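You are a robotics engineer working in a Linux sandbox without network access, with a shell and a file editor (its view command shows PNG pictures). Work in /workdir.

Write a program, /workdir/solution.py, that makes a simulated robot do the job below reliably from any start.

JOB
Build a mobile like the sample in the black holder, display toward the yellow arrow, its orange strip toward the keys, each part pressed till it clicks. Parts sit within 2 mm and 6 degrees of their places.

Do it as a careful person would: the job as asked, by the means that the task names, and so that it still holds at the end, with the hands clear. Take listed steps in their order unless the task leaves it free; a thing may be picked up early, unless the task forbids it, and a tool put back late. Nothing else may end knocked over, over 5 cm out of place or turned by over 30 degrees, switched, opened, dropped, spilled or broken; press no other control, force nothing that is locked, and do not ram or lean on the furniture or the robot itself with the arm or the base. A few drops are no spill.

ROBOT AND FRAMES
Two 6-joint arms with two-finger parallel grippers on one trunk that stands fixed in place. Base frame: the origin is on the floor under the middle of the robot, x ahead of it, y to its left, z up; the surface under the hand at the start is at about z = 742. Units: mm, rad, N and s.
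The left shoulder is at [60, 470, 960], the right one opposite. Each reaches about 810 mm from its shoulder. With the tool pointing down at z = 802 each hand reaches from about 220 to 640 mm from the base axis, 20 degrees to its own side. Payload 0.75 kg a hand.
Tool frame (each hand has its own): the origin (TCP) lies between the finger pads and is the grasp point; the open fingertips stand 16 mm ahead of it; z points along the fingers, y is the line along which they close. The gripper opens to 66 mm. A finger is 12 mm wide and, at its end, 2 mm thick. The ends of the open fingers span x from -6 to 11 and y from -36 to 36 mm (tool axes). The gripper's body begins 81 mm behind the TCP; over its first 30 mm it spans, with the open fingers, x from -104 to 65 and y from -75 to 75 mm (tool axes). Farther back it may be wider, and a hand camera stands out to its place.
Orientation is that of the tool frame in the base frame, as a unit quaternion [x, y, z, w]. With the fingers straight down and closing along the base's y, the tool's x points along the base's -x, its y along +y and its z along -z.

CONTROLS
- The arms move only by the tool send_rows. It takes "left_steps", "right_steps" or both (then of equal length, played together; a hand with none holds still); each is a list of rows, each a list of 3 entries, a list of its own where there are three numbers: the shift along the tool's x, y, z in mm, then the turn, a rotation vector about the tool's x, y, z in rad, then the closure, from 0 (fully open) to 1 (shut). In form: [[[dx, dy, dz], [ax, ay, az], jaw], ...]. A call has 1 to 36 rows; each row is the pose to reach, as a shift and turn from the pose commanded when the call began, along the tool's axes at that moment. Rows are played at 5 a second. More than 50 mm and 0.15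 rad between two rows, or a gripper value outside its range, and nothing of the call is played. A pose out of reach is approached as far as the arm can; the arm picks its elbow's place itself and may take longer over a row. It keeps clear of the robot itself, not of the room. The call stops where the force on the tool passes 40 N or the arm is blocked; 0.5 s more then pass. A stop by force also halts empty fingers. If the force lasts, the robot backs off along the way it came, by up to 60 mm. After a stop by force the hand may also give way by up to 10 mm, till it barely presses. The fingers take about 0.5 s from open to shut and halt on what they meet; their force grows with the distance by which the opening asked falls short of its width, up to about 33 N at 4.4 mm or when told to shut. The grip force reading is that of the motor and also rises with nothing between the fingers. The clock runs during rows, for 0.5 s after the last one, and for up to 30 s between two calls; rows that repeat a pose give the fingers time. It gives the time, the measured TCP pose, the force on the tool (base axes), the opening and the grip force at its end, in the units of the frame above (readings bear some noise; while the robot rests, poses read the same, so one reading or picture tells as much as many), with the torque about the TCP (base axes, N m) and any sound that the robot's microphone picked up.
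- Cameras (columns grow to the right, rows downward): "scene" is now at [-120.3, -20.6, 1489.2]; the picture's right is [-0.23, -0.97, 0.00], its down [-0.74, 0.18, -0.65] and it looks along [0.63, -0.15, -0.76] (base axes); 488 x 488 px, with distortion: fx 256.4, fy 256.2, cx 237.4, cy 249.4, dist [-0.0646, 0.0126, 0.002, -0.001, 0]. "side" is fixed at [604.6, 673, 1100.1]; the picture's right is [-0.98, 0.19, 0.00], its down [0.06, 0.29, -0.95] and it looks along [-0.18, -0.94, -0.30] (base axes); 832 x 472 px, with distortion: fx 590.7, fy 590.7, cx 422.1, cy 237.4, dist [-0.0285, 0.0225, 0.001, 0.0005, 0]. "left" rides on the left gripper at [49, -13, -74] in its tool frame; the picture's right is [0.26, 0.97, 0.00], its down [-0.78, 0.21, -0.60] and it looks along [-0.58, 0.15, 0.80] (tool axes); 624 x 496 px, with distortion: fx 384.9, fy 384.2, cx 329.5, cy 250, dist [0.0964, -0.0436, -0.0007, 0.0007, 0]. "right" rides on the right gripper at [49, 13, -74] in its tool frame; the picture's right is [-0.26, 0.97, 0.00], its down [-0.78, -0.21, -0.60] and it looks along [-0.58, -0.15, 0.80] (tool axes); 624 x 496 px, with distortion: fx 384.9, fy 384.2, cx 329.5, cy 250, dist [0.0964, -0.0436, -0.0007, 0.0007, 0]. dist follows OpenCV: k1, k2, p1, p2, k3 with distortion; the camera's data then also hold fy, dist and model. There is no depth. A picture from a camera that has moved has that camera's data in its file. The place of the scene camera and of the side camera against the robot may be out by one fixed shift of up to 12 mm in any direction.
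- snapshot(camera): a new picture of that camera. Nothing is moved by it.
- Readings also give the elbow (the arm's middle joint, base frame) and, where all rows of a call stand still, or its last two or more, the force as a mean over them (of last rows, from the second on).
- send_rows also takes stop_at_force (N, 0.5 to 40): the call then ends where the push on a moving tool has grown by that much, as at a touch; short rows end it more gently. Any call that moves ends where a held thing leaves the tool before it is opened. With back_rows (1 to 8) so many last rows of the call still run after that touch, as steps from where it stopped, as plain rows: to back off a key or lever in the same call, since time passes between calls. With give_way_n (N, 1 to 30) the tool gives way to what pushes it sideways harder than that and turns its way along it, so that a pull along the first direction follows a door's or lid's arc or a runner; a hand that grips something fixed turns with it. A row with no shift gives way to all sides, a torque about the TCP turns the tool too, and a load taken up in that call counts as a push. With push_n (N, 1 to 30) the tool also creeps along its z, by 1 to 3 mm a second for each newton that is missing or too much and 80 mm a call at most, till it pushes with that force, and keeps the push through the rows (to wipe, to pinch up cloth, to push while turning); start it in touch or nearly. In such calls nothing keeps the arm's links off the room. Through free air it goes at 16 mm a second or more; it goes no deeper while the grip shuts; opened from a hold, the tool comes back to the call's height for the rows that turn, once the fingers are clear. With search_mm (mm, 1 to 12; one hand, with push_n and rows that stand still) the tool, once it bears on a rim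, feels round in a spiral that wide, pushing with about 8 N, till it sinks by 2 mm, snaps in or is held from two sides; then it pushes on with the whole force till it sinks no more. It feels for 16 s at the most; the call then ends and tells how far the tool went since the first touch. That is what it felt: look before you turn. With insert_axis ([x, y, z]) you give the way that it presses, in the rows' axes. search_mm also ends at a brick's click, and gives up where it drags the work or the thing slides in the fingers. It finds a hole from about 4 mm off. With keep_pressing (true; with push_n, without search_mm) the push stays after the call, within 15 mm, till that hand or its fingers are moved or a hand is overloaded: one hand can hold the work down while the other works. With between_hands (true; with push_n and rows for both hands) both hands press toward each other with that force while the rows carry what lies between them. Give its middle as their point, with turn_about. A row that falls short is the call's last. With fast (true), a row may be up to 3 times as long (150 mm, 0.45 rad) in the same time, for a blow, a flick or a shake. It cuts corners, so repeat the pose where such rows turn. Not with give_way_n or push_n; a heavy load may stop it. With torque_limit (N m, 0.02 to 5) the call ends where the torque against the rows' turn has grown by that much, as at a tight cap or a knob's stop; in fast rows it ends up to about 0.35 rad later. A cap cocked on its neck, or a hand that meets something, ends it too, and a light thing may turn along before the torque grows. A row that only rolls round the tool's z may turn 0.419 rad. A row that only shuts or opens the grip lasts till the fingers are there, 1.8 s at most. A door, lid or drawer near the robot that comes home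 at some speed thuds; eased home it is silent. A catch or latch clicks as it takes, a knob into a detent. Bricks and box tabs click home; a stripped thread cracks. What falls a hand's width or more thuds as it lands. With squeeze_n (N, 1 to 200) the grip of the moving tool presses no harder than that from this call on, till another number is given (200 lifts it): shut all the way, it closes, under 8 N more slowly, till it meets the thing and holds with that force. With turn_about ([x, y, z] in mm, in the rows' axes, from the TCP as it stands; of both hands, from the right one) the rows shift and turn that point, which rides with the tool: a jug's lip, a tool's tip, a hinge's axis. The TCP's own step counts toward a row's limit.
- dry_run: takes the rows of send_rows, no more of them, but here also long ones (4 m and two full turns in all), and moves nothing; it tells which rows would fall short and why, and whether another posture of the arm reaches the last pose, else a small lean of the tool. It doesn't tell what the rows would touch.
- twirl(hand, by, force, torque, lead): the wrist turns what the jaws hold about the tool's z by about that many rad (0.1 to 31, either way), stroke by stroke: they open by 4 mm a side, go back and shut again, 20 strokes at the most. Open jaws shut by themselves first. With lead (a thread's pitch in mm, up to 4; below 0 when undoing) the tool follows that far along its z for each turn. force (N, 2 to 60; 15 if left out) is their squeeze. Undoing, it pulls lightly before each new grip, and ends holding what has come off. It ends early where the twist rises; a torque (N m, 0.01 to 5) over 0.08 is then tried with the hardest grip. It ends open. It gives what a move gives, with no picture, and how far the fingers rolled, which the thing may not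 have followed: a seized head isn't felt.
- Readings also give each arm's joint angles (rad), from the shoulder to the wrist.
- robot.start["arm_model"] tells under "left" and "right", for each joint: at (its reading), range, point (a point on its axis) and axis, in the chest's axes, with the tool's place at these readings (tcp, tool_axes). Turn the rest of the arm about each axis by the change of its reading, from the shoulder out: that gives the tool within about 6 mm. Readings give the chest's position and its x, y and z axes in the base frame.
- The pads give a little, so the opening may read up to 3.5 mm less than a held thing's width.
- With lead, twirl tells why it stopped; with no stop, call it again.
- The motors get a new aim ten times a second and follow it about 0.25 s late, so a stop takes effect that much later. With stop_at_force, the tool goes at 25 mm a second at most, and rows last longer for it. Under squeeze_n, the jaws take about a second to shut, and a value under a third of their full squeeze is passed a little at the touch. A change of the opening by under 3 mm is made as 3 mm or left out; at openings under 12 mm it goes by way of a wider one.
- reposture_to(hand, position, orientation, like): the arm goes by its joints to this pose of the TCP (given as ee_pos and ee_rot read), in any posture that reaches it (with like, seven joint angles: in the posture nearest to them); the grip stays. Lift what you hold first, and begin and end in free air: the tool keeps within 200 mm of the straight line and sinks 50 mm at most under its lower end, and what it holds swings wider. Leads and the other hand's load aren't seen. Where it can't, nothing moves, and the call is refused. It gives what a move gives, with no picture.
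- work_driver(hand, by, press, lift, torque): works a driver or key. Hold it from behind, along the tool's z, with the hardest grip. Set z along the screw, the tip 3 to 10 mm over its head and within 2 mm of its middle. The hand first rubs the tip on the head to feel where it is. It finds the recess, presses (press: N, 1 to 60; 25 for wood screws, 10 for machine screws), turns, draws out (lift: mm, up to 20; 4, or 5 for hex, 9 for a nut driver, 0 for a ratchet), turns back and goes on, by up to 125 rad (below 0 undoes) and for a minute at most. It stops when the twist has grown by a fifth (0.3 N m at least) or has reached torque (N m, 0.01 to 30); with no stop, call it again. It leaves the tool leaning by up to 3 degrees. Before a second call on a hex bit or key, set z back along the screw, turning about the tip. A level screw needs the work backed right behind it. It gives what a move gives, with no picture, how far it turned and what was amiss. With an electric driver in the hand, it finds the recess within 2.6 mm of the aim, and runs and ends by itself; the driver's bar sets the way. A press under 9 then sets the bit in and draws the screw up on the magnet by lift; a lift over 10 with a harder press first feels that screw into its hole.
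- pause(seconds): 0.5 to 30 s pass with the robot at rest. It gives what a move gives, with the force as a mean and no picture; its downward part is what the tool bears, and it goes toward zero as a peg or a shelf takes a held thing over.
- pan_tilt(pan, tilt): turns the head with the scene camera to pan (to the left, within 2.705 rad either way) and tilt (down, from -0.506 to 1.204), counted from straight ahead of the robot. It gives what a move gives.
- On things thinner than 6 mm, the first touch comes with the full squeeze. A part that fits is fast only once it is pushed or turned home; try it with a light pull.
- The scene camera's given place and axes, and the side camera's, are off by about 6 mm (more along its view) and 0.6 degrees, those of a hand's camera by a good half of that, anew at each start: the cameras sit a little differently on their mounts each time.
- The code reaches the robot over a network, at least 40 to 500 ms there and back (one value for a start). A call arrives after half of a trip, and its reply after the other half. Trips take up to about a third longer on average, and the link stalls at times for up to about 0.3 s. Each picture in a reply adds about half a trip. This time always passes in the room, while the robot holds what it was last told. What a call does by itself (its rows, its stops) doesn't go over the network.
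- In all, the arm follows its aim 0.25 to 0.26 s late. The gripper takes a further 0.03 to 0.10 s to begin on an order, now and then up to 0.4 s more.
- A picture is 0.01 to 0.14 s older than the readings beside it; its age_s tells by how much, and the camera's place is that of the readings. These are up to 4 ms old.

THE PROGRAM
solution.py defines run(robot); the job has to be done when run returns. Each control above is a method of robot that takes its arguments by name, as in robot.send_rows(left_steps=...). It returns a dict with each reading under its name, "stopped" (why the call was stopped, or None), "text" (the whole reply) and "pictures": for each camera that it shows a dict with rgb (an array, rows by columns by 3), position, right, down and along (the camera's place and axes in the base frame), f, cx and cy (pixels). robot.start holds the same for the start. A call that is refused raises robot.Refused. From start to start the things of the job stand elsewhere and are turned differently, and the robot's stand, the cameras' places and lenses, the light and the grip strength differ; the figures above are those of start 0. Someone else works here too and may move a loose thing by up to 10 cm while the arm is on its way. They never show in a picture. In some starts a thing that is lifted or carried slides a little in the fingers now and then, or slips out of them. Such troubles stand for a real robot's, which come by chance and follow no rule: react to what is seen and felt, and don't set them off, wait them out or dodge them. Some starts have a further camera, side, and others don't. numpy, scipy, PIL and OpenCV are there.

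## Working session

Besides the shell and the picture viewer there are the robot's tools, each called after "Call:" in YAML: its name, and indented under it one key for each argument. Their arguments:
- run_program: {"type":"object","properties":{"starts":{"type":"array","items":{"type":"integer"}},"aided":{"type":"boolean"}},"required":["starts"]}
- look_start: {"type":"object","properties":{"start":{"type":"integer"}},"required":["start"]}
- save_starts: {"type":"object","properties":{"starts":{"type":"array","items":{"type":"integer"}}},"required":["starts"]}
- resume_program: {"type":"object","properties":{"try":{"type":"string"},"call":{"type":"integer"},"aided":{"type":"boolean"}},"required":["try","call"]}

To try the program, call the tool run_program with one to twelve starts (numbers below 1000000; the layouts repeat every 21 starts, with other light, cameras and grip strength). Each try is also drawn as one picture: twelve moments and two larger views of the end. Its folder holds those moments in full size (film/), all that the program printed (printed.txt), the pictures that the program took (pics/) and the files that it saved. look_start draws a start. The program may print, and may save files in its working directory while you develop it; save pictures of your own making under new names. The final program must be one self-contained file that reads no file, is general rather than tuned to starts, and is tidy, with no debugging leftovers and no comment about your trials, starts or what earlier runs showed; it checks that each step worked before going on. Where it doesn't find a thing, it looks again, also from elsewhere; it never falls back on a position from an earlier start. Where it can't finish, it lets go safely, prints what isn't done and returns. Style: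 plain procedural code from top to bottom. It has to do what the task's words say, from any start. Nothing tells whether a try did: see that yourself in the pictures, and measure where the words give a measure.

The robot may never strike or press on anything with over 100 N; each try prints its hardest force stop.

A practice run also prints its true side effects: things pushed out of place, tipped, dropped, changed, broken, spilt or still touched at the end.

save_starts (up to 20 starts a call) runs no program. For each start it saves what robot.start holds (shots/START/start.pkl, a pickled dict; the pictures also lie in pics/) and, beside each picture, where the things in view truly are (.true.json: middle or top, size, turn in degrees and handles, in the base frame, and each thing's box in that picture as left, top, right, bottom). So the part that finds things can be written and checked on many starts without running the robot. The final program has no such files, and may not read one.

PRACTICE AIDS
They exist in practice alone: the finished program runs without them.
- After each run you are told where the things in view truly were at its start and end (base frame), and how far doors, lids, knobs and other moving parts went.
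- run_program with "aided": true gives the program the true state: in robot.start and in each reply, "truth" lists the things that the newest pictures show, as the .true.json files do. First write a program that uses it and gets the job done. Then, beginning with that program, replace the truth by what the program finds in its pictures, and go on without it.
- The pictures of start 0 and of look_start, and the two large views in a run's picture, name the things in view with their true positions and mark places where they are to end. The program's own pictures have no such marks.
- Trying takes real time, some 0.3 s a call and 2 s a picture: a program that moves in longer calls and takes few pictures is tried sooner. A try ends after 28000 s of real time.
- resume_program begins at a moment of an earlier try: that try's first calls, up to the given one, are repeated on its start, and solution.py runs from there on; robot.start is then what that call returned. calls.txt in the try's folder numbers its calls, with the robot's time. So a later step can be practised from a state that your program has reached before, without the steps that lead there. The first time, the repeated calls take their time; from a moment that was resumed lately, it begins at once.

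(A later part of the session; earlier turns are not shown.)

```bash
cd /workdir && cat src/c_vision.py src/d_map.py
```

```text
# ---------------------------------------------------------------- pictures

def new_view(arm, picture):
    """A hand camera's picture with the arm's joint angles and a mask of what the fingers leave free."""
    view = Record(arm=arm, rgb=cv2.GaussianBlur(picture["rgb"].astype(np.float32), (0, 0), 0.6),
                  joints=inverse(arm.hand, camera_pose(picture) @ np.linalg.inv(arm.mount)),
                  focus=np.array([picture["f"], picture.get("fy", picture["f"])]),
                  centre=np.array([picture["cx"], picture["cy"]]), lens=picture.get("dist", np.zeros(5)))
    view.free = np.zeros(view.rgb.shape[:2], np.uint8)
    view.free[5:-5, 5:-5] = 1
    for side in (-1, 1):
        for hull in FINGER_HULLS:
            mask_out(view, (np.array(hull) + Y * arm.width / 2) * (1, side, 1))
    view.free = cv2.erode(view.free, np.ones((5, 5), np.uint8))
    return view


def mask_out(view, corners):
    """Take what lies between these corners, given in the tool's frame, out of the picture's free part."""
    pixels = project(view, moved(np.linalg.inv(true_mount(view.arm)), corners))
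    cv2.fillConvexPoly(view.free, cv2.convexHull(pixels.astype(np.int32)), 0)


def view_for(view, kind):
    """The view as it serves for this kind of part: lamps mirror in the display and wash out its edges."""
    if kind != "display":
        return view
    glare = cv2.dilate((view.rgb.min(2) > 200).astype(np.uint8), np.ones((5, 5)))
    return Record(**{**vars(view), "free": view.free * (1 - glare)})


def project(view, points):
    """Pixels of points given in the camera's frame."""
    flat = points[..., :2] / np.maximum(points[..., 2:], 1)
    x, y = flat[..., 0], flat[..., 1]
    k1, k2, p1, p2, k3 = view.lens
    r2 = np.minimum(x * x + y * y, 1.5)
    radial = 1 + r2 * (k1 + r2 * (k2 + r2 * k3))
    bent = np.stack([x * (radial + 2 * p1 * y + 2 * p2 * x) + p2 * r2,
                     y * (radial + 2 * p2 * x + 2 * p1 * y) + p1 * r2], -1)
    return bent * view.focus + view.centre


def sample(image, pixels):
    return cv2.remap(image, pixels.astype(np.float32), None, cv2.INTER_LINEAR)


def in_sight(view, points):
    """Which points, given in the camera's frame, fall on a free part of the picture."""
    ahead = points[:, 2] > 0.6 * np.linalg.norm(points, axis=1)
    return ahead & (sample(view.free, project(view, points)[None])[0] > 0)


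def plane_grid(size, scale):
    x, y = np.meshgrid(*[(np.arange(count) - (count - 1) / 2) / scale for count in size])
    return np.dstack([x, y, 0 * x])


def flat_picture(view, plane, size, scale):
    """The plane as seen from above, x along the columns and y along the rows, and its mask."""
    pixels = project(view, moved(np.linalg.inv(true_camera(view)) @ plane, plane_grid(size, scale)))
    return sample(view.rgb, pixels), sample(view.free, pixels) > 0


def pixel_slopes(view, pose, points, normals):
    """Pixels of the points, and how they move along the normals with the six steps of the pose."""
    pixels = project(view, moved(pose, points))
    nudges = np.array([1e-2] * 3 + [1e-4] * 3)
    slopes = [((project(view, moved(pose @ frame(nudge[:3], nudge[3:]), points)) - pixels) * normals).sum(1)
              for nudge in np.diag(nudges)]
    return pixels, np.array(slopes).T / nudges


def find_steps(view, pixels, along, colours, span):
    """Where the colour step lies across each edge sample, within span pixels, and whether it is clear."""
    inward = along[:, ::-1] * (1, -1)
    offsets = np.arange(-span - 1, span + 2)
    lines = pixels[:, None] + offsets[:, None] * inward[:, None]
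    profile = sum(sample(view.rgb, lines + aside * along[:, None]) for aside in (-1, 0, 1)) / 3
    rise = np.gradient((profile * colours[:, None]).sum(2), axis=1)
    crests = rise * (rise >= np.roll(rise, 1, 1)) * (rise >= np.roll(rise, -1, 1))
    best = 1 + np.argmax((crests * np.exp(-0.5 * (offsets / span) ** 2))[:, 1:-1], axis=1)
    before, peak, after = (rise[np.arange(len(best)), best + side] for side in (-1, 0, 1))
    clear = crests[np.arange(len(best)), best] > 4
    shift = offsets[best] + 0.5 * (after - before) / np.maximum(2 * peak - before - after, 1e-3)
    return pixels + (shift * clear)[:, None] * inward, inward, clear


def fit_edges(view, edges, guess, play, reaches=(4, 2, 1, 1), masked=True):
    """Fit a model to the picture's edges, starting from a pose in the camera's frame.

    play is how far each of the pose's six steps may differ from the guess. Bright areas look a little
    too wide, which is fitted along. The result holds the pose, the share of the visible edges that
    agree, the share of all that do, and the evidence as linear equations.
    """
    pose, bloom = guess, 0.0
    for reach in reaches:
        used = in_sight(view, moved(pose, edges[:, :3])) if masked else np.ones(len(edges), bool)
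        if used.sum() < 20:
            return None
        points, tangents, colours, walls = np.split(edges[used], (3, 6, 9), axis=1)
        facing = ((np.linalg.inv(pose)[:3, 3] - points) * np.cross(tangents, Z)).sum(1) > 0
        points = points - walls * facing[:, None] * Z
        pixels = project(view, moved(pose, points))
        along = project(view, moved(pose, points + 0.1 * tangents)) - pixels
        span = max(3, int(reach * view.focus[0] / np.linalg.norm(pose[:3, 3])))
        target, inward, clear = find_steps(view, pixels, along / np.linalg.norm(along, axis=1)[:, None], colours, span)
        brighter = np.sign(colours.sum(1))
        for tolerance in np.geomspace(span / 2, span / 5, 4):
            pixels, slopes = pixel_slopes(view, pose, points, inward)
            miss = ((target - pixels) * inward).sum(1) - bloom * brighter
            weight = clear / np.hypot(1, (miss / tolerance) ** 2)
            evidence = np.vstack([np.c_[brighter, slopes, miss] * weight[:, None], np.r_[2, np.zeros(6), -2 * bloom]])
            expected = np.c_[np.zeros(6), np.eye(6), step_between(pose, guess)] / np.array(play)[:, None]
            system = np.vstack([evidence, expected])
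            step = np.linalg.lstsq(system[:, :7], system[:, 7], rcond=None)[0]
            fitted, pose, bloom = pose, pose @ frame(step[1:4], step[4:]), bloom + step[0]
    agree = clear & (abs(miss) < 1.0)
    return Record(pose=fitted, evidence=np.linalg.qr(evidence, mode="r")[1:7, 1:], share=agree.mean(),
                  used=used, agree=agree,  # dev
                  seen=agree.sum() / len(edges))


def search_edges(view, edges, centre, size, scale=0.4):
    """Likeliest pose of a model that lies level somewhere in a square about the centre."""
    count = cv2.getOptimalDFTSize(int(size * scale))
    rgb, free = flat_picture(view, frame(centre + Z * np.median(edges[:, 2])), (3 * count, 3 * count), 3 * scale)
    free = cv2.erode(cv2.resize(free.astype(np.float32), (count, count), interpolation=cv2.INTER_AREA), None) > 0.9
    rgb = cv2.GaussianBlur(cv2.resize(rgb, (count, count), interpolation=cv2.INTER_AREA), (0, 0), 0.6).transpose(2, 0, 1)
    slope = np.gradient(rgb, axis=2) + 1j * np.gradient(rgb, axis=1)
    spectrum = fft.fft2((slope * free / (np.linalg.norm(slope, axis=0) + 8)).astype(np.complex64))
    best_score, best_pose = -1, None
    for yaw in np.radians(np.arange(0, 360, 6)):
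        places = (edges[:, 0] + 1j * edges[:, 1]) * np.exp(1j * yaw) * scale
        inward = (edges[:, 3] + 1j * edges[:, 4]) * np.exp(1j * yaw) * 1j
        pattern = np.zeros((3, count, count), np.complex64)
        np.add.at(pattern, (slice(None), np.round(places.imag).astype(int), np.round(places.real).astype(int)),
                  inward * edges[:, 6:9].T)
        scores = fft.ifft2((spectrum * fft.fft2(pattern).conj()).sum(0)).real
        row, column = np.unravel_index(scores.argmax(), scores.shape)
        if scores[row, column] > best_score:
            best_score = scores[row, column]
            best_pose = frame(centre + np.r_[(np.array([column, row]) - (count - 1) / 2) / scale, 0], Z * yaw)
    return best_pose


def cap_spots(view, mat_z, scale=1.0, count=600):
    """Places on the mat where something the size of a keycap stands out from it."""
    camera = true_camera(view)
    plane = frame(np.r_[camera[:2, 3] + 150 * camera[:2, 2], mat_z + 5])
    rgb, free = flat_picture(view, plane, (count, count), scale)
    ground = cv2.medianBlur(rgb.astype(np.uint8), 45).astype(np.float32) + 1
    change = np.log((rgb + 8) / (ground + 8))
    marked = (change[..., 0] > 0.3) | (change[..., 1] - change[..., 2] > 0.18)
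    marked = cv2.morphologyEx((marked & free).astype(np.uint8), cv2.MORPH_CLOSE, np.ones((4, 4)))
    marked = cv2.morphologyEx(marked, cv2.MORPH_OPEN, np.ones((5, 5)))
    free = cv2.erode(free.astype(np.uint8), np.ones((19, 19)))
    spots = []
    _, _, boxes, middles = cv2.connectedComponentsWithStats(marked)
    for (_, _, width, height, area), middle in zip(boxes[1:], middles[1:]):
        column, row = middle.astype(int)
        spot = moved(plane, np.r_[(middle - (count - 1) / 2) / scale, -5])
        slant = np.linalg.norm(spot[:2] - camera[:2, 3]) / (camera[2, 3] - mat_z)
        if 45 < area < 330 and max(width, height) < 27 and free[row, column] and slant < 1.0:
            spots.append(spot)
    return spots


def unit_pattern(patches):
    """Patches as rows without smooth shading and of length one, so that their products are correlations."""
    y, x = np.indices(patches.shape[-2:]).reshape(2, -1)
    shading = np.linalg.qr(np.c_[x ** 0, x, y, x * x, x * y, y * y])[0].astype(np.float32)
    rows = patches.reshape(patches.shape[:-2] + (-1,))
    rows = rows - rows @ shading @ shading.T
    return rows / np.sqrt(np.einsum("...i,...i", rows, rows) + 1e-3)[..., None]


def vertex(scores, best):
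    """How far the true peak of a row of scores lies from its best entry."""
    if not 0 < best < len(scores) - 1:
        return 0.0
    before, peak, after = scores[best - 1:best + 2]
    return 0.5 * (after - before) / max(2 * peak - before - after, 1e-6)


def match_legends(view, guess, keys, turns, reach, stride=1):
    """For each key, how well its legend fits a cap about this pose, and the pose that fits best."""
    margin = round(3 * reach)
    top = np.linalg.inv(true_camera(view)) @ guess @ frame(Z * CAP_SIZE[2])
    grid = plane_grid((42 + 2 * margin, 31 + 2 * margin), 3)
    points = np.concatenate([moved(top @ turned, grid) for turned in frame(turn=np.outer(turns, Z))])
    greys = sample(view.rgb, project(view, points)).mean(2).reshape(len(turns), *grid.shape[:2])
    windows = np.lib.stride_tricks.sliding_window_view(greys, (31, 42), (1, 2))[:, ::stride, ::stride, ::stride, ::stride]
    softness = np.hypot(0.4 * stride, 2.2 * np.linalg.norm(top[:3, 3]) / view.focus[0])
    legends = np.array([cv2.GaussianBlur(LEGENDS[key], (0, 0), softness)[::stride, ::stride]
                        * (1 if key in ("call", "end") else -1) for key in keys])
    found = []
    for key, scores in zip(keys, np.moveaxis(unit_pattern(windows) @ unit_pattern(legends).T, -1, 0)):
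        turn, row, column = np.unravel_index(scores.argmax(), scores.shape)
        shift = np.array([column + vertex(scores[turn, row], column), row + vertex(scores[turn, :, column], row)])
        angle = np.interp(turn + vertex(scores.max(axis=(1, 2)), turn), range(len(turns)), turns)
        pose = guess @ frame(turn=Z * turns[turn]) @ frame(np.r_[(shift * stride - margin) / 3, 0],
                                                            Z * (angle - turns[turn]))
        found.append(Record(key=key, score=float(scores.max()), pose=pose))
    return sorted(found, key=lambda match: -match.score)


def fit_cap(view, guess, key):
    return match_legends(view, guess, [key], np.linspace(-0.1, 0.1, 7), 1.3)[0]


def seek_cap(view, guess, key):
    """The best match for this key within some millimetres and degrees of the guess."""
    return fit_cap(view, match_legends(view, guess, [key], np.linspace(-0.3, 0.3, 7), 4, 2)[0].pose, key)


def read_cap(view, spot):
    """The best match for a cap that lies face up at this spot."""
    rough = match_legends(view, frame(spot), list(KEY_PLACES), np.radians(np.arange(0, 360, 8)), 4, 2)
    return max((seek_cap(view, match.pose @ frame(turn=Z * turn), match.key) for match in rough[:4] for turn in (0, np.pi)),
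               key=lambda match: match.score)


def convinces(view, match, least):
    """Whether a match scores this much and clearly beats the other keys and every key turned round."""
    return match.score > least and all(
        rival.score < match.score - 0.025 for turn in (0, np.pi)
        for rival in match_legends(view, match.pose @ frame(turn=Z * turn), list(KEY_PLACES), (-0.05, 0, 0.05), 2.3)
        if turn or rival.key != match.key)


# ---------------------------------------------------------------- map and calibration

PIXEL_NOISE = {"holder": 1.8, "body": 0.4, "display": 0.7, "cover": 0.7, "cap": 0.4, "fingers": 0.8}
ERROR_SPREAD = np.array([0.06] * 6 + [5.0] * 3 + [0.008] * 3)


def new_place(job, pose, height, play=(100, 100, 0.15, 1)):
    """A spot where a thing lies level at this height above the mat, or with no height as high and tilted as the pose.

    Its x, y, z and yaw are refined by the calibration, which expects them to be right within the play.
    """
    guess = np.r_[pose[:2, 3], pose[2, 3] - job.mat_z if height is None else height, yaw_of(pose)]
    place = Record(index=len(job.places), numbers=guess + (0, 0, job.mat_z, 0), guess=guess, height=height,
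                   play=np.array(play, float), tilt=np.eye(4))
    if height is None:
        place.play[2], place.tilt = 10, np.linalg.inv(pose_of(place)) @ pose
    job.places.append(place)
    return place


def pose_of(place):
    return frame(place.numbers[:3], Z * place.numbers[3]) @ place.tilt


def new_sighting(view, fit, kind, place):
    """Six weighted equations for the pose in which a picture shows a place (or, with none, the fingers)."""
    ray = np.linalg.inv(fit.pose)[:3, 3]
    noise = np.diag([0.08 + 0.0006 * np.linalg.norm(ray)] * 3 + [0.005, 0.005, 0.002])
    noise = np.c_[noise, np.r_[0.004 * ray, 0, 0, 0]]
    equations = fit.evidence / PIXEL_NOISE[kind]
    spread = equations[:, :6] @ noise
    equations = np.linalg.solve(np.linalg.cholesky(np.eye(6) + spread @ spread.T), equations)
    return Record(arm=view.arm, joints=view.joints, pose=fit.pose, equations=equations, place=place, misfit=0.0)


def misfits(arm, sightings, errors, numbers):
    tools = forward(arm.hand, np.array([one.joints for one in sightings]) + errors[:6])
    things = frame(numbers[:, :3], numbers[:, 3:] * Z)
    things = np.array([things[one.place.index] @ one.place.tilt if one.place else tool
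                       for one, tool in zip(sightings, tools)])
    cameras = tools @ arm.mount @ frame(errors[6:9], errors[9:])
    steps = step_between(cameras @ np.array([one.pose for one in sightings]), things)
    equations = np.array([one.equations for one in sightings])
    return (equations[..., :6] @ steps[..., None])[..., 0] - equations[..., 6]


def calibrate(job, rounds=3):
    """Adjust the arms' errors, the mat's height and all places to all sightings so far."""
    arms = list(job.arms.values())
    first_place = 12 * len(arms) + 1
    total = first_place + 4 * len(job.places)
    spread = np.concatenate([ERROR_SPREAD] * len(arms) + [[1.5]] + [place.play for place in job.places])
    for _ in range(rounds):
        numbers = np.array([place.numbers for place in job.places] + [np.zeros(4)])
        off = np.concatenate([arm.errors for arm in arms] + [[job.mat_z - MAT_Z]]
                             + [place.numbers - place.guess - (0, 0, job.mat_z, 0) for place in job.places])
        expected = np.c_[np.eye(total), off]
        expected[first_place + 2::4, first_place - 1] = -1
        blocks = [expected / spread[:, None]]
        for order, arm in enumerate(arms):
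            sightings = [one for one in job.sightings if one.arm is arm]
            if not sightings:
                continue
            now = misfits(arm, sightings, arm.errors, numbers)
            slopes = np.stack([misfits(arm, sightings, arm.errors + nudge[:12], numbers + nudge[12:]) - now
                               for nudge in np.eye(16) * 1e-5], -1) / 1e-5
            for one, miss, slope in zip(sightings, now, slopes):
                one.misfit = np.linalg.norm(miss)
                block = np.zeros((6, total + 1))
                block[:, 12 * order:12 * order + 12], block[:, -1] = slope[:, :12], miss
                if one.place:
                    block[:, first_place + 4 * one.place.index + np.arange(4)] = slope[:, 12:]
                blocks.append(block / np.hypot(1, one.misfit / 4))
        system = np.vstack(blocks)
        normal = system.T @ system
        step = -np.linalg.solve(normal[:-1, :-1], normal[:-1, -1])
        for order, arm in enumerate(arms):
            arm.errors = arm.errors + step[12 * order:12 * order + 12]
        job.mat_z += step[first_place - 1]
        for place, change in zip(job.places, step[first_place:].reshape(-1, 4)):
            place.numbers = place.numbers + change
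```

```bash
cd /workdir && cat src/e_motion.py
```

```text
# ---------------------------------------------------------------- room to move

JOINT_RANGE = np.array([(-2.5, 2.5), (-1.75, 0.9), (0.25, 2.6), (-1.5, 1.5), (0.3, 2.1), (-2.92, 2.92)])
HOVER = 35.0
GRIPPER_POINTS = np.vstack([lattice((-18, -76, -100), (24, 76, -70), (2, 11, 2)),  # finger rail
                            lattice((-115, -24, -135), (-25, 24, -90), (6, 3, 2)),  # bracket
                            lattice((36, -28, -100), (65, 28, -66), (2, 4, 2)),  # camera
                            lattice((-40, -40, -215), (40, 40, -140), (3, 3, 3))])  # wrist
FINGER_POINTS = np.array([(x, y, z) for z, low, high, thick in ((16, -2.5, 9.2, 2.5), (12, -3, 10, 4), (8, -4, 11, 6),
                                                                (0, -5, 13, 9), (-20, -12, 20, 16), (-50, -22, 33, 27))
                          for x in (low, (low + high) / 2, high) for y in (0, thick)])


def box(pose, low, high):
    return np.linalg.inv(pose @ frame(np.add(low, high) / 2)), np.subtract(high, low) / 2


def part_boxes(part):
    """The room a part takes, with the body's fixed key and the holder's brackets."""
    pose, (width, length, height) = pose_of(part.place), SIZES[part.kind]
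    boxes = [box(pose, (-width / 2, -length / 2, 0), (width / 2, length / 2, height))]
    if part.kind == "body":
        boxes += [box(pose, (-7.5, -5.7, 0), (7.5, 5.7, 14))]
    if part.kind == "holder":
        boxes += [box(pose, (x, y, 0), (x + 22, y + 25, 22)) for x in (-34.5, 12.5) for y in (-72, 47)]
    return boxes


def furniture(job):
    """Boxes for the robot's deck and, once the holder is known, for the sample's stand, the wall and the cartons."""
    boxes = [box(np.eye(4), (-400, -700, 775), (187, 700, 840))]
    if job.holder.place:
        holder = pose_of(job.holder.place)
        slope = holder @ frame((0, 150, 0), X * np.radians(52))
        boxes += [box(slope, (-48, 0, -90), (48, 178, 3)), box(slope, (-30, 28, 0), (30, 170, 18)),
                  box(holder, (-900, 345, 0), (900, 900, 900)), box(holder, (415, 200, 0), (900, 345, 170))]
    return boxes


def obstacles(job, without=None):
    """Boxes for what lies on the mat."""
    boxes = [one for part in [job.holder, *job.parts.values()] if part.place and part is not without
             for one in part_boxes(part)]
    if job.rest and not (without and without.place is job.rest):
        boxes += [box(pose_of(job.rest), (-40, -15, -REST_HEIGHT), (40, 15, 0))]
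    return boxes


def gaps(points, boxes):
    """Each point's distance from the nearest box; below 0 inside one."""
    poses, halves = np.array([one[0] for one in boxes]), np.array([one[1] for one in boxes])
    beyond = abs(points @ poses[:, :3, :3].transpose(0, 2, 1) + poses[:, None, :3, 3]) - halves[:, None]
    return (np.linalg.norm(beyond.clip(0), axis=2) + beyond.max(2).clip(None, 0)).min(0)


def gap(points, boxes):
    return gaps(np.atleast_2d(points), boxes).min()


def hand_points(tool, width):
    fingers = FINGER_POINTS + Y * width / 2
    return moved(tool, np.vstack([GRIPPER_POINTS, fingers, fingers * (1, -1, 1)]))


def part_points(part, pose, low=0.0, high=1.0):
    """Points all over a part, at two shares of its height."""
    return moved(pose, lattice((-0.5, -0.5, low), (0.5, 0.5, high), (5, 9, 2)) * SIZES[part.kind])


def tool_pose(point, heading, lean, held=TIP):
    """Tool pose that puts its point held at the given point, camera side toward the heading.

    With lean above 0 the fingers point toward the heading, and the camera looks more from above.
    """
    return frame(point, Z * heading) @ frame(turn=Y * -lean) @ frame(turn=X * np.pi) @ frame(-np.asarray(held))


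def joints_for(arm, tool):
    """The joint readings at which the tool truly has this pose."""
    return inverse(arm.hand, tool) - arm.errors[:6]


def within_range(joints):
    return ((joints > JOINT_RANGE[:, 0]) & (joints < JOINT_RANGE[:, 1])).all()


def tool_now(arm):
    return true_tool(arm, arm.joints)


def raised(pose, height):
    return frame(Z * height) @ pose


def hovering(tool):
    """Where the tool waits above this pose. With its camera side low it draws back too, to keep the spot in view."""
    back = HOVER * max(0.0, -tool[2, 0])
    return raised(tool, HOVER - back) @ frame(-Z * back)


# ---------------------------------------------------------------- motion

FRICTION = np.array([3.5, 10, 10, 2.5, 1.5, 5.5]) / 1000
COMPLIANCE = np.array([4.0, 4.0, 3.8, 12, 9, 12]) * 1e-6
SLIDING_STRAIN = 0.0135
FINE_JOINTS = [1, 3, 4, 5]


class Trouble(Exception):
    """A step did not work out; the text says which."""


def sag(joints):
    """How far the joints come to rest below their command under the arm's weight."""
    upper, fore = np.cos(joints[1]), np.cos(joints[1] + joints[2])
    return np.array([0, 16 + 23 * upper - 11 * fore, 23 * fore - 12, 0, 0, 0]) / 1000


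def strain(arm):
    """How far the command of shoulder and elbow lies below where they have got to, as an angle at the shoulder."""
    return (inverse(arm.hand, arm.command) + sag(arm.joints) - arm.joints)[1:3] @ (1, 0.4)


def take_reading(job, reply):
    job.clicks += reply["text"].count("snap")
    for arm in job.arms.values():
        arm.joints, arm.width = inverse(arm.hand, read_pose(reply, arm.hand)), reply[arm.hand + "_width"]
        arm.posture = list(reply[arm.hand + "_joint angles"])


def anchor(job, arm):
    """Give the arm an absolute command, so that later rows count from a known pose; over many calls it drifts."""
    arm.command, arm.calls = forward(arm.hand, arm.joints - sag(arm.joints)), 0
    turn = Rotation.from_matrix(arm.command[:3, :3]).as_quat()
    try:
        take_reading(job, job.robot.reposture_to(hand=arm.hand, position=arm.command[:3, 3].tolist(),
                                                 orientation=turn.tolist(), like=arm.posture))
    except job.robot.Refused:
        arm.command = forward(arm.hand, arm.joints)


def play(job, arm, waypoints, pace=40.0, rest=0):
    """Command the joints through these waypoints, at most pace mm a row, and hold the last for rest rows."""
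    poses, joints = [], inverse(arm.hand, arm.command)
    for waypoint in waypoints:
        for count in range(1, 200):
            leg = forward(arm.hand, np.linspace(joints, waypoint, count + 1))
            shifts, turns = np.linalg.norm(step_between(leg[:-1], leg[1:]).reshape(-1, 2, 3), axis=2).max(0)
            if shifts < pace and turns < 0.14:
                break
        poses.extend(leg[1:])
        joints = waypoint
    poses += poses[-1:] * rest
    for chunk in np.array_split(np.array(poses), (len(poses) + 19) // 20):
        rows = [[step[:3].tolist(), step[3:].tolist(), arm.jaw] for step in step_between(arm.command, chunk)]
        reply = job.robot.send_rows(**{arm.hand + "_steps": rows})
        take_reading(job, reply)
        arm.command, arm.calls = chunk[-1], arm.calls + 1
        job.robot.note("state", (arm.hand, tool_now(arm), arm.joints, inverse(arm.hand, arm.command), arm.load and arm.load.pose))  # dev
        if reply["stopped"] or "out of reach" in reply["text"]:
            anchor(job, arm)
        if arm.load and arm.width < EMPTY:
            part, arm.load = arm.load.part, None
            job.lost_at[part.name] = np.r_[tool_now(arm)[:2, 3], job.mat_z]
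            raise Trouble(f"the {part.name} slipped out of the fingers")
        if reply["stopped"]:
            raise Trouble(f"the {arm.hand} arm was stopped: {reply['stopped']}")


def drive(job, arm, waypoints, **options):
    """Go through these joint readings, allowing for sag and friction; the slack is taken up first."""
    commands = []
    for before, joints in zip([arm.joints, *waypoints], waypoints):
        way = np.clip((joints - before) / 0.002, -1, 1)
        commands += [stop - sag(stop) + way * FRICTION for stop in ([joints] if commands else [before, joints])]
    play(job, arm, commands, **options)


def travel(job, arm, goal, **options):
    """Go to these joint readings, lifting the arm at the shoulder wherever it would pass too low."""
    tall, low = furniture(job)[:3], obstacles(job) or furniture(job)

    def room(joints):
        tool = true_tool(arm, joints)
        points = hand_points(tool, OPEN)
        if arm.load:
            points = np.vstack([points, part_points(arm.load.part, tool @ arm.load.pose)])
        return min(points[:, 2].min() - job.mat_z - 8, gap(points, tall) - 8, gap(points, low))

    span = abs(goal - arm.joints) / (0.06, 0.06, 0.1, 0.13, 0.13, 0.13)
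    path = np.linspace(arm.joints, goal, int(span.max()) + 2)
    wanted = np.interp(range(len(path)), [0, 0.9, len(path) - 1.9, len(path) - 1], [-99, 22, 22, -99])
    lifts = np.array([next((lift for lift in np.arange(0, 0.6, 0.015) if room(joints - lift * np.eye(6)[1]) > least), 0.6)
                      for joints, least in zip(path, wanted)])
    stops = np.arange(len(path))
    path[:, 1] -= (lifts - 0.05 * abs(stops - stops[:, None])).max(1)
    drive(job, arm, [*path, goal], **options)


def move_to(job, arm, tool, rest=1):
    """Go a short way, slowly and straight, to this true tool pose."""
    drive(job, arm, [joints_for(arm, tool)], pace=12, rest=rest)


def withdraw(job, arm):
    """Rise from the work; empty fingers open once they are clear of it."""
    start = tool_now(arm)
    if not arm.load:
        move_to(job, arm, raised(start, 14), rest=0)
        arm.jaw = 0.0
    move_to(job, arm, raised(start, HOVER), rest=2)


def set_opening(job, arm, width):
    """Move the fingers, with the strain off the shoulder so that the hand stays where it is."""
    arm.jaw = float(np.clip(1 - width / OPEN, 0, 1))
    play(job, arm, [inverse(arm.hand, arm.command) - np.eye(6)[1] * (strain(arm) - 0.002)], rest=3)


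def point_slopes(arm, point):
    """How a point of the tool (3 rows) and the tool's yaw (1 row) change with each joint."""
    tools = true_tool(arm, arm.joints + np.vstack([np.zeros(6), 1e-5 * np.eye(6)])) @ frame(point)
    turns = Rotation.from_matrix(tools[1:, :3, :3] @ tools[0, :3, :3].T).as_rotvec()
    return np.vstack([(tools[1:, :3, 3] - tools[0, :3, 3]).T, turns[:, 2]]) / 1e-5


def miss_of(arm, tool, point):
    """The shift and yaw that would bring a point of the tool to where this pose has it."""
    now = tool_now(arm)
    return np.r_[moved(tool, point) - moved(now, point), yaw_of(tool @ np.linalg.inv(now))]


def fine_step(arm, point, change):
    """Joint steps for a small shift and yaw. Waist and elbow stick too much for them and are left out."""
    step = np.zeros(6)
    step[FINE_JOINTS] = np.linalg.solve(point_slopes(arm, point)[:, FINE_JOINTS], change)
    return step


def lower(job, arm, tool, point, tolerance):
    """Lower a point of the tool the last millimetres to where this pose has it, or till the hand bears on something.

    The shoulder never turns back, as it would jump. Gives what is still missing.
    """
    touch, low = max(strain(arm), SLIDING_STRAIN) + 0.011, False
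    for _ in range(12):
        miss = miss_of(arm, tool, point)
        low = miss[2] > (-1.0 if low else -0.5)
        if strain(arm) > touch or (low and np.hypot(*miss[:2]) < tolerance and abs(miss[3]) < 0.015):
            break
        miss[2] = 0 if low else max(miss[2], -5)
        step = fine_step(arm, point, miss * (0.8, 0.8, 0.7, 1))
        step[1] = min(0, 0.002 - strain(arm)) if low else max(step[1], 0) + max(SLIDING_STRAIN - 0.002 - strain(arm), 0)
        play(job, arm, [inverse(arm.hand, arm.command) + step], rest=1)
    return miss_of(arm, tool, point)


def push(job, arm, point, forces):
    """Bear down with a point of the tool that is in touch, through these forces (N), a row each."""
    torques = -point_slopes(arm, point)[2]
    slack = np.clip(torques / 100, -1, 1) * FRICTION * (1, 0.7, 0.3, 1, 1, 1)
    play(job, arm, [arm.joints - sag(arm.joints) + slack + COMPLIANCE * torques * force for force in forces], rest=1)


def slide(job, arm, tool, point, tolerance):
    """Slide a point of the tool that bears on something to where this pose has it."""
    for _ in range(6):
        miss = miss_of(arm, tool, point) * (1, 1, 0, 1)
        if np.hypot(*miss[:2]) < tolerance and abs(miss[3]) < 0.012:
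            break
        play(job, arm, [inverse(arm.hand, arm.command) + fine_step(arm, point, miss)], rest=1)


def park(job, arm):
    side = np.sign(SHOULDER[arm.hand][1])
    goal = joints_for(arm, tool_pose((330, 400 * side, 990), np.pi, 0))
    if abs(goal - arm.joints).max() > 0.1:
        travel(job, arm, goal)


def go_to(job, arm, joints):
    """Bring this arm to rest at these joint readings, with the other one out of its way."""
    for other in job.arms.values():
        if other is not arm:
            park(job, other)
    if not arm.load:
        arm.jaw = 0.0
        if arm.calls > 50:
            anchor(job, arm)
    travel(job, arm, joints, rest=2)
```

```bash
cd /workdir && cat src/f_survey.py
```

```text
# ---------------------------------------------------------------- finding the parts

LOOSE_PLAY = (10, 10, 20, 0.1, 0.1, 0.1)
CLOSE_PLAY = (2, 2, 1, 0.01, 0.01, 0.03)
CLEAR_RAY = np.array([0, -0.27, 0.963])


def new_part(name):
    """A part's state: where it lies (None if unknown or held), and the last picture that showed it there."""
    return Record(name=name, kind="cap" if name in KEY_PLACES else name, place=None, seen=None, seated=False,
                  presses=0, setbacks=0)


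def look(job, arm):
    return new_view(arm, job.robot.snapshot(camera=arm.hand)["pictures"][arm.hand])


def sightings_of(job, arm):
    return [one for one in job.sightings if one.arm is arm and one.place]


def sight_fingers(job, view):
    """Tie the camera to the open fingertips."""
    arm = view.arm
    fit = fit_edges(view, finger_edges(arm), np.linalg.inv(true_mount(arm)), (4, 4, 4, 0.01, 0.01, 0.01),
                    (7, 3, 1, 1), masked=False)
    if fit.share > 0.8:
        job.sightings.append(new_sighting(view, fit, "fingers", None))
        calibrate(job)


def sight_load(job, view):
    """Measure how the held part sits in the fingers, and take it out of the picture."""
    arm, load = view.arm, view.arm.load
    if load.part.kind == "cap":
        tool = true_tool(arm, view.joints)
        match = seek_cap(view, tool @ load.pose, load.part.name)
        pose, load.sure = np.linalg.inv(tool) @ match.pose, convinces(view, match, 0.75)
        job.robot.note("load", (load.part.name, match.score, step_between(load.pose, pose)))  # dev
    else:
        kind = load.part.kind
        fit = fit_edges(view_for(view, kind), EDGES[kind], np.linalg.inv(true_mount(arm)) @ load.pose,
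                        (2, 2, 2, 0.05, 0.05, 0.05), (4, 3, 2, 1, 1))
        pose, load.sure = fit and true_mount(arm) @ fit.pose, fit and fit.share > LEAST_SHARE[kind] - 0.1
        job.robot.note("load", (load.part.name, fit and fit.share, fit and step_between(load.pose, pose)))  # dev
    if load.sure:
        load.pose = pose
    mask_out(view, part_points(load.part, load.pose, -0.2, 1.2))


def on_bench(job, point):
    """Whether a point lies where loose parts can be."""
    if not job.holder.place:
        return True
    x, y, _ = moved(np.linalg.inv(pose_of(job.holder.place)), point)
    return abs(x) < 430 and -230 < y < 345 and point[0] > 150


def blocked(job, view, point):
    """Whether the sample's stand or the robot's deck lies between the camera and the point."""
    return gap(np.linspace(point, true_camera(view)[:3, 3], 30), furniture(job)[:3]) < 3


def cap_in_sight(view, part, pose):
    pose = np.linalg.inv(true_camera(view)) @ pose
    return np.linalg.norm(pose[:3, 3]) < 350 and in_sight(view, part_points(part, pose, 1)).all()


def cap_evidence(view, pose, seat, match):
    """A matched cap as equations for the pose, in the camera's frame, of the thing that has it at this seat."""
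    points = np.array([(x, y, CAP_SIZE[2]) for x in (-4, 4) for y in (-3, 3)] * 2)
    normals = np.repeat(np.eye(2), 4, axis=0)
    pixels, slopes = pixel_slopes(view, pose, points + seat, normals)
    target = project(view, moved(np.linalg.inv(true_camera(view)) @ match.pose, points))
    return np.c_[slopes, ((target - pixels) * normals).sum(1)]


def joint_fit(pose, evidence):
    return Record(pose=pose, evidence=np.linalg.qr(np.vstack(evidence), mode="r")[:6])


def find_phone(job, view):
    """A fit of the body in the holder, by its own marks and those of the parts seated on it, or None."""
    body, camera = pose_of(job.parts["body"].place), true_camera(view)
    screen = EDGES["display"] + np.r_[SEATS["display"], np.zeros(7)]
    plain = in_sight(view_for(view, "display"), moved(np.linalg.inv(camera) @ body, screen[:, :3]))
    edges = np.vstack([EDGES["body"], screen[plain & job.parts["display"].seated]])
    points = moved(body, edges[:, :3])
    rays = (camera[:3, 3] - points) / (camera[2, 3] - points[:, 2:])
    boxes = obstacles(job, job.holder)
    edges = edges[np.all([gaps(points + rise * rays, boxes) > 0.7 for rise in (1, 3, 5, 7, 9)], axis=0)]
    pose, evidence = np.linalg.inv(camera) @ body, []
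    fit = fit_edges(view, edges, pose, CLOSE_PLAY, (2, 1, 1)) if len(edges) else None
    job.robot.note("phone", fit and (fit.share, fit.used.sum()))  # dev
    if fit and fit.share > 0.8:
        pose, evidence = fit.pose, [fit.evidence]
    for key, seat in KEY_PLACES.items():
        guess = camera @ pose @ frame(seat)
        if job.parts[key].seated and cap_in_sight(view, job.parts[key], guess):
            match = fit_cap(view, guess, key)
            job.robot.note("seated", (key, match.score, step_between(guess, match.pose)))  # dev
            if match.score > 0.88:
                evidence.append(cap_evidence(view, pose, seat, match))
                job.parts[key].seen = view
    return joint_fit(pose, evidence) if evidence else None


def may_be_keypad(job, pose):
    """The body's empty keypad and orange strip can pass for a display that is turned round."""
    body = job.parts["body"]
    if not body.place:
        return True
    offset = step_between(pose_of(body.place), pose)
    return np.hypot(*offset[:2]) < 20 and abs(offset[5]) > 2.7


def search_part(job, view, part, centre, size):
    """Search a square of the mat for one of the large parts."""
    camera, edges = true_camera(view), EDGES[part.kind]
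    lost = part.name in job.lost_at
    heights = (-20, 0, 20) if len(sightings_of(job, view.arm)) < 3 else (-10, 0, 10, 22) if lost else (0,)
    guesses = [search_edges(view, edges, centre + Z * height, size) for height in heights]
    fits = [fit_edges(view, edges, np.linalg.inv(camera) @ guess, LOOSE_PLAY, (8, 4, 2, 1, 1)) for guess in guesses]
    least = LEAST_SHARE[part.kind]
    fits = [fit for fit in fits if fit and fit.share > least and fit.seen > least * (0.65 if part.place else 0.88)]
    fits = [fit for fit in fits for pose in [camera @ fit.pose]
            if pose[2, 2] > (0.85 if lost else 0.97) and on_bench(job, pose[:3, 3]) and not blocked(job, view, pose[:3, 3])
            and not (part.kind == "display" and may_be_keypad(job, pose))]
    return max(fits, key=lambda fit: fit.seen, default=None)


def find_large(job, view, part):
    """A fit of the holder or of the loose body, display or cover in this picture, or None."""
    camera, view = true_camera(view), view_for(view, part.kind)
    if not part.place:
        ray = camera[:3, :3] @ CLEAR_RAY
        level = job.mat_z + REST_HEIGHT * (part.kind == "display")
        return search_part(job, view, part, camera[:3, 3] + ray * (level - camera[2, 3]) / ray[2], 500)
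    guess, edges = np.linalg.inv(camera) @ pose_of(part.place), EDGES[part.kind]
    if in_sight(view, moved(guess, edges[:, :3])).mean() < 0.45:
        return None
    fit = fit_edges(view, edges, guess, CLOSE_PLAY, (3, 2, 1, 1))
    job.robot.note("large", (part.name, fit and fit.share))  # dev
    if fit and fit.share > LEAST_SHARE[part.kind]:
        return fit
    return search_part(job, view, part, part.place.numbers[:3], 260)


def find_caps(job, view, caps):
    """Fits of those of these keycaps that can be read in this picture, by key."""
    camera, matches = true_camera(view), {}
    for part in caps:
        if part.place and cap_in_sight(view, part, pose_of(part.place)):
            match = seek_cap(view, pose_of(part.place), part.name)
            job.robot.note("known", (part.name, match.score, step_between(pose_of(part.place), match.pose), distance(camera, match.pose)))  # dev
            if convinces(view, match, 0.85):
                matches[part.name] = match
    open_keys = [part.name for part in caps if part.name not in matches]
    taken = [one for part in (job.holder, job.parts["body"]) if part.place for one in part_boxes(part)]
    taken += [box(match.pose, (-7, -7, -5), (7, 7, 9)) for match in matches.values()]
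    for spot in cap_spots(view, job.mat_z) if open_keys else []:
        if (np.linalg.norm(spot - camera[:3, 3]) < 350 and on_bench(job, spot) and not blocked(job, view, spot)
                and (not taken or gap(spot, taken) > 0)):
            match = read_cap(view, spot)
            if match.key in open_keys and convinces(view, match, 0.89):
                matches[match.key] = match
    poses = {key: np.linalg.inv(camera) @ match.pose for key, match in matches.items()}
    return {key: joint_fit(pose, [cap_evidence(view, pose, 0, matches[key])]) for key, pose in poses.items()}


def place_seen(job, view, fit, part):
    """A new place for a part that this fit shows: on the mat, on the display's rest, or wherever it has fallen."""
    pose = true_camera(view) @ fit.pose
    height = pose[2, 3] - job.mat_z
    if part.name in job.lost_at and (height > 2.5 or pose[2, 2] < 0.999):
        return new_place(job, pose, None)
    return new_place(job, pose, REST_HEIGHT * (part.kind == "display" and (not job.rest or height > REST_HEIGHT / 2)))


def observe(job, arm):
    """Take a picture and enter what it shows into the map; a part that lies elsewhere now gets a new place."""
    view, body = look(job, arm), job.parts["body"]
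    if arm.load:
        sight_load(job, view)
    elif arm.width > OPEN - 1 and sum(one.arm is arm and not one.place for one in job.sightings) < 2:
        sight_fingers(job, view)
    loose = [part for part in job.parts.values() if not part.seated and (part.place or not arm.load)]
    found = [(part, find_large(job, view, part)) for part in loose if part.kind != "cap"]
    if body.seated:
        found += [(body, find_phone(job, view))]
    elif not body.place or body.place.height == 0:
        found += [(job.holder, find_large(job, view, job.holder))]
    if len(sightings_of(job, arm)) >= 2:
        caps = find_caps(job, view, [part for part in loose if part.kind == "cap"])
        found += [(job.parts[key], fit) for key, fit in caps.items()]
    entries = [(part, fit, new_sighting(view, fit, part.kind, part.place or place_seen(job, view, fit, part)))
               for part, fit in found if fit]
    job.sightings += [sighting for _, _, sighting in entries]
    calibrate(job, 5 if len(sightings_of(job, arm)) < 25 else 2)
    strays = [entry for entry in entries if entry[2].misfit > 9 and not entry[0].seated]
    for part, fit, sighting in strays:
        sighting.place = place_seen(job, view, fit, part)
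    if strays:
        calibrate(job)
    for part, _, sighting in entries:
        if sighting.misfit > 9:
            job.sightings = [one for one in job.sightings if one is not sighting]
        else:
            part.place, part.seen = sighting.place, view
            job.rest = part.place if part.place.height == REST_HEIGHT else job.rest
    job.robot.note("observe", ([(part.name, round(sighting.misfit, 1)) for part, _, sighting in entries], [e[0].name for e in strays], arm.errors, job.mat_z, {p.name: p.place.numbers for p in job.parts.values() if p.place}))  # dev
    return view


def view_joints(job, arm, point, reach, novelty=0.0):
    """Joint readings for a steep look at the point from reach mm, or None.

    With novelty, wrist postures that the calibration has not seen yet are preferred.
    """
    known = np.array([one.joints for one in sightings_of(job, arm)] + [np.full(6, 9.0)])
    boxes, choices = furniture(job), []
    for heading in np.radians(np.arange(0, 360, 15)):
        for lean in np.radians((-10, 5, 18, 32)):
            tool = tool_pose(point, heading, lean, moved(true_mount(arm), CLEAR_RAY * reach))
            joints = joints_for(arm, tool)
            points = hand_points(tool, OPEN)
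            if within_range(joints) and joints[2] > 0.45 and min(gap(points, boxes), points[:, 2].min() - job.mat_z) > 40:
                fresh = np.linalg.norm((known - joints) * (1, 1, 1, 2, 2, 0.7), axis=1).min()
                cost = 3 * (lean - 0.3) ** 2 + 0.1 * abs(joints - arm.joints).max() - novelty * min(fresh, 1.5)
                choices.append((cost, joints))
    return min(choices, key=lambda choice: choice[0])[1] if choices else None


def look_at(job, arm, point, reach, novelty=0.0):
    joints = view_joints(job, arm, point, reach, novelty)
    if joints is None:
        return None
    go_to(job, arm, joints)
    return observe(job, arm)


def nearest_arm(job, point):
    return min(job.arms.values(), key=lambda arm: np.linalg.norm(np.subtract(SHOULDER[arm.hand], point)))


def find_holder(job):
    for x, y in ((450, 0), (450, -70), (430, 70), (520, 0), (370, 0), (450, -150), (430, 150)):
        for arm in job.arms.values():
            look_at(job, arm, (x, y, job.mat_z), 340, 0.5)
            if job.holder.place:
                return
    raise Trouble("the holder was not found")


def calibrate_arm(job, arm):
    """Look at the holder and its surroundings in varied postures."""
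    for reach in (320, 300, 260, 230, 200, 280, 250, 300):
        look_at(job, arm, job.holder.place.numbers[:3], reach, 1.0)
        if len({one.joints.tobytes() for one in sightings_of(job, arm)}) >= 5:
            return
    raise Trouble(f"the {arm.hand} camera did not see enough to calibrate its arm")


def survey(job, wanted, about):
    """Look over the mat, nearest to the given point first, till the wanted parts all have a place."""
    grid = moved(pose_of(job.holder.place),
                 [(x, y, 0) for x in np.arange(-380, 381, 40) for y in np.arange(-180, 301, 40)])
    grid = grid[(grid[:, 0] > 200) & (gaps(grid, furniture(job)) > 10)]
    looks = np.zeros(len(grid))
    while any(not part.place for part in wanted) and looks.min() < 3:
        busy = min(job.arms.values(), key=lambda arm: abs(tool_now(arm)[1, 3]))
        crossing = np.array([nearest_arm(job, point) is not busy for point in grid])
        index = np.argmin(np.linalg.norm(grid - about, axis=1) + 150 * crossing + 1000 * looks)
        outward = (grid[index] - about) / max(np.linalg.norm(grid[index] - about), 100) * 50
        view = look_at(job, nearest_arm(job, grid[index]), grid[index] + outward, 290, 0.5)
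        covered = np.arange(len(grid)) == index
        if view:
            camera = true_camera(view)
            covered |= np.all([in_sight(view, moved(np.linalg.inv(camera), grid + offset))
                               for offset in (25 * X, -25 * X, 25 * Y, -25 * Y)]
                              + [np.linalg.norm(grid - camera[:3, 3], axis=1) < 335], axis=0)
        looks += covered
```

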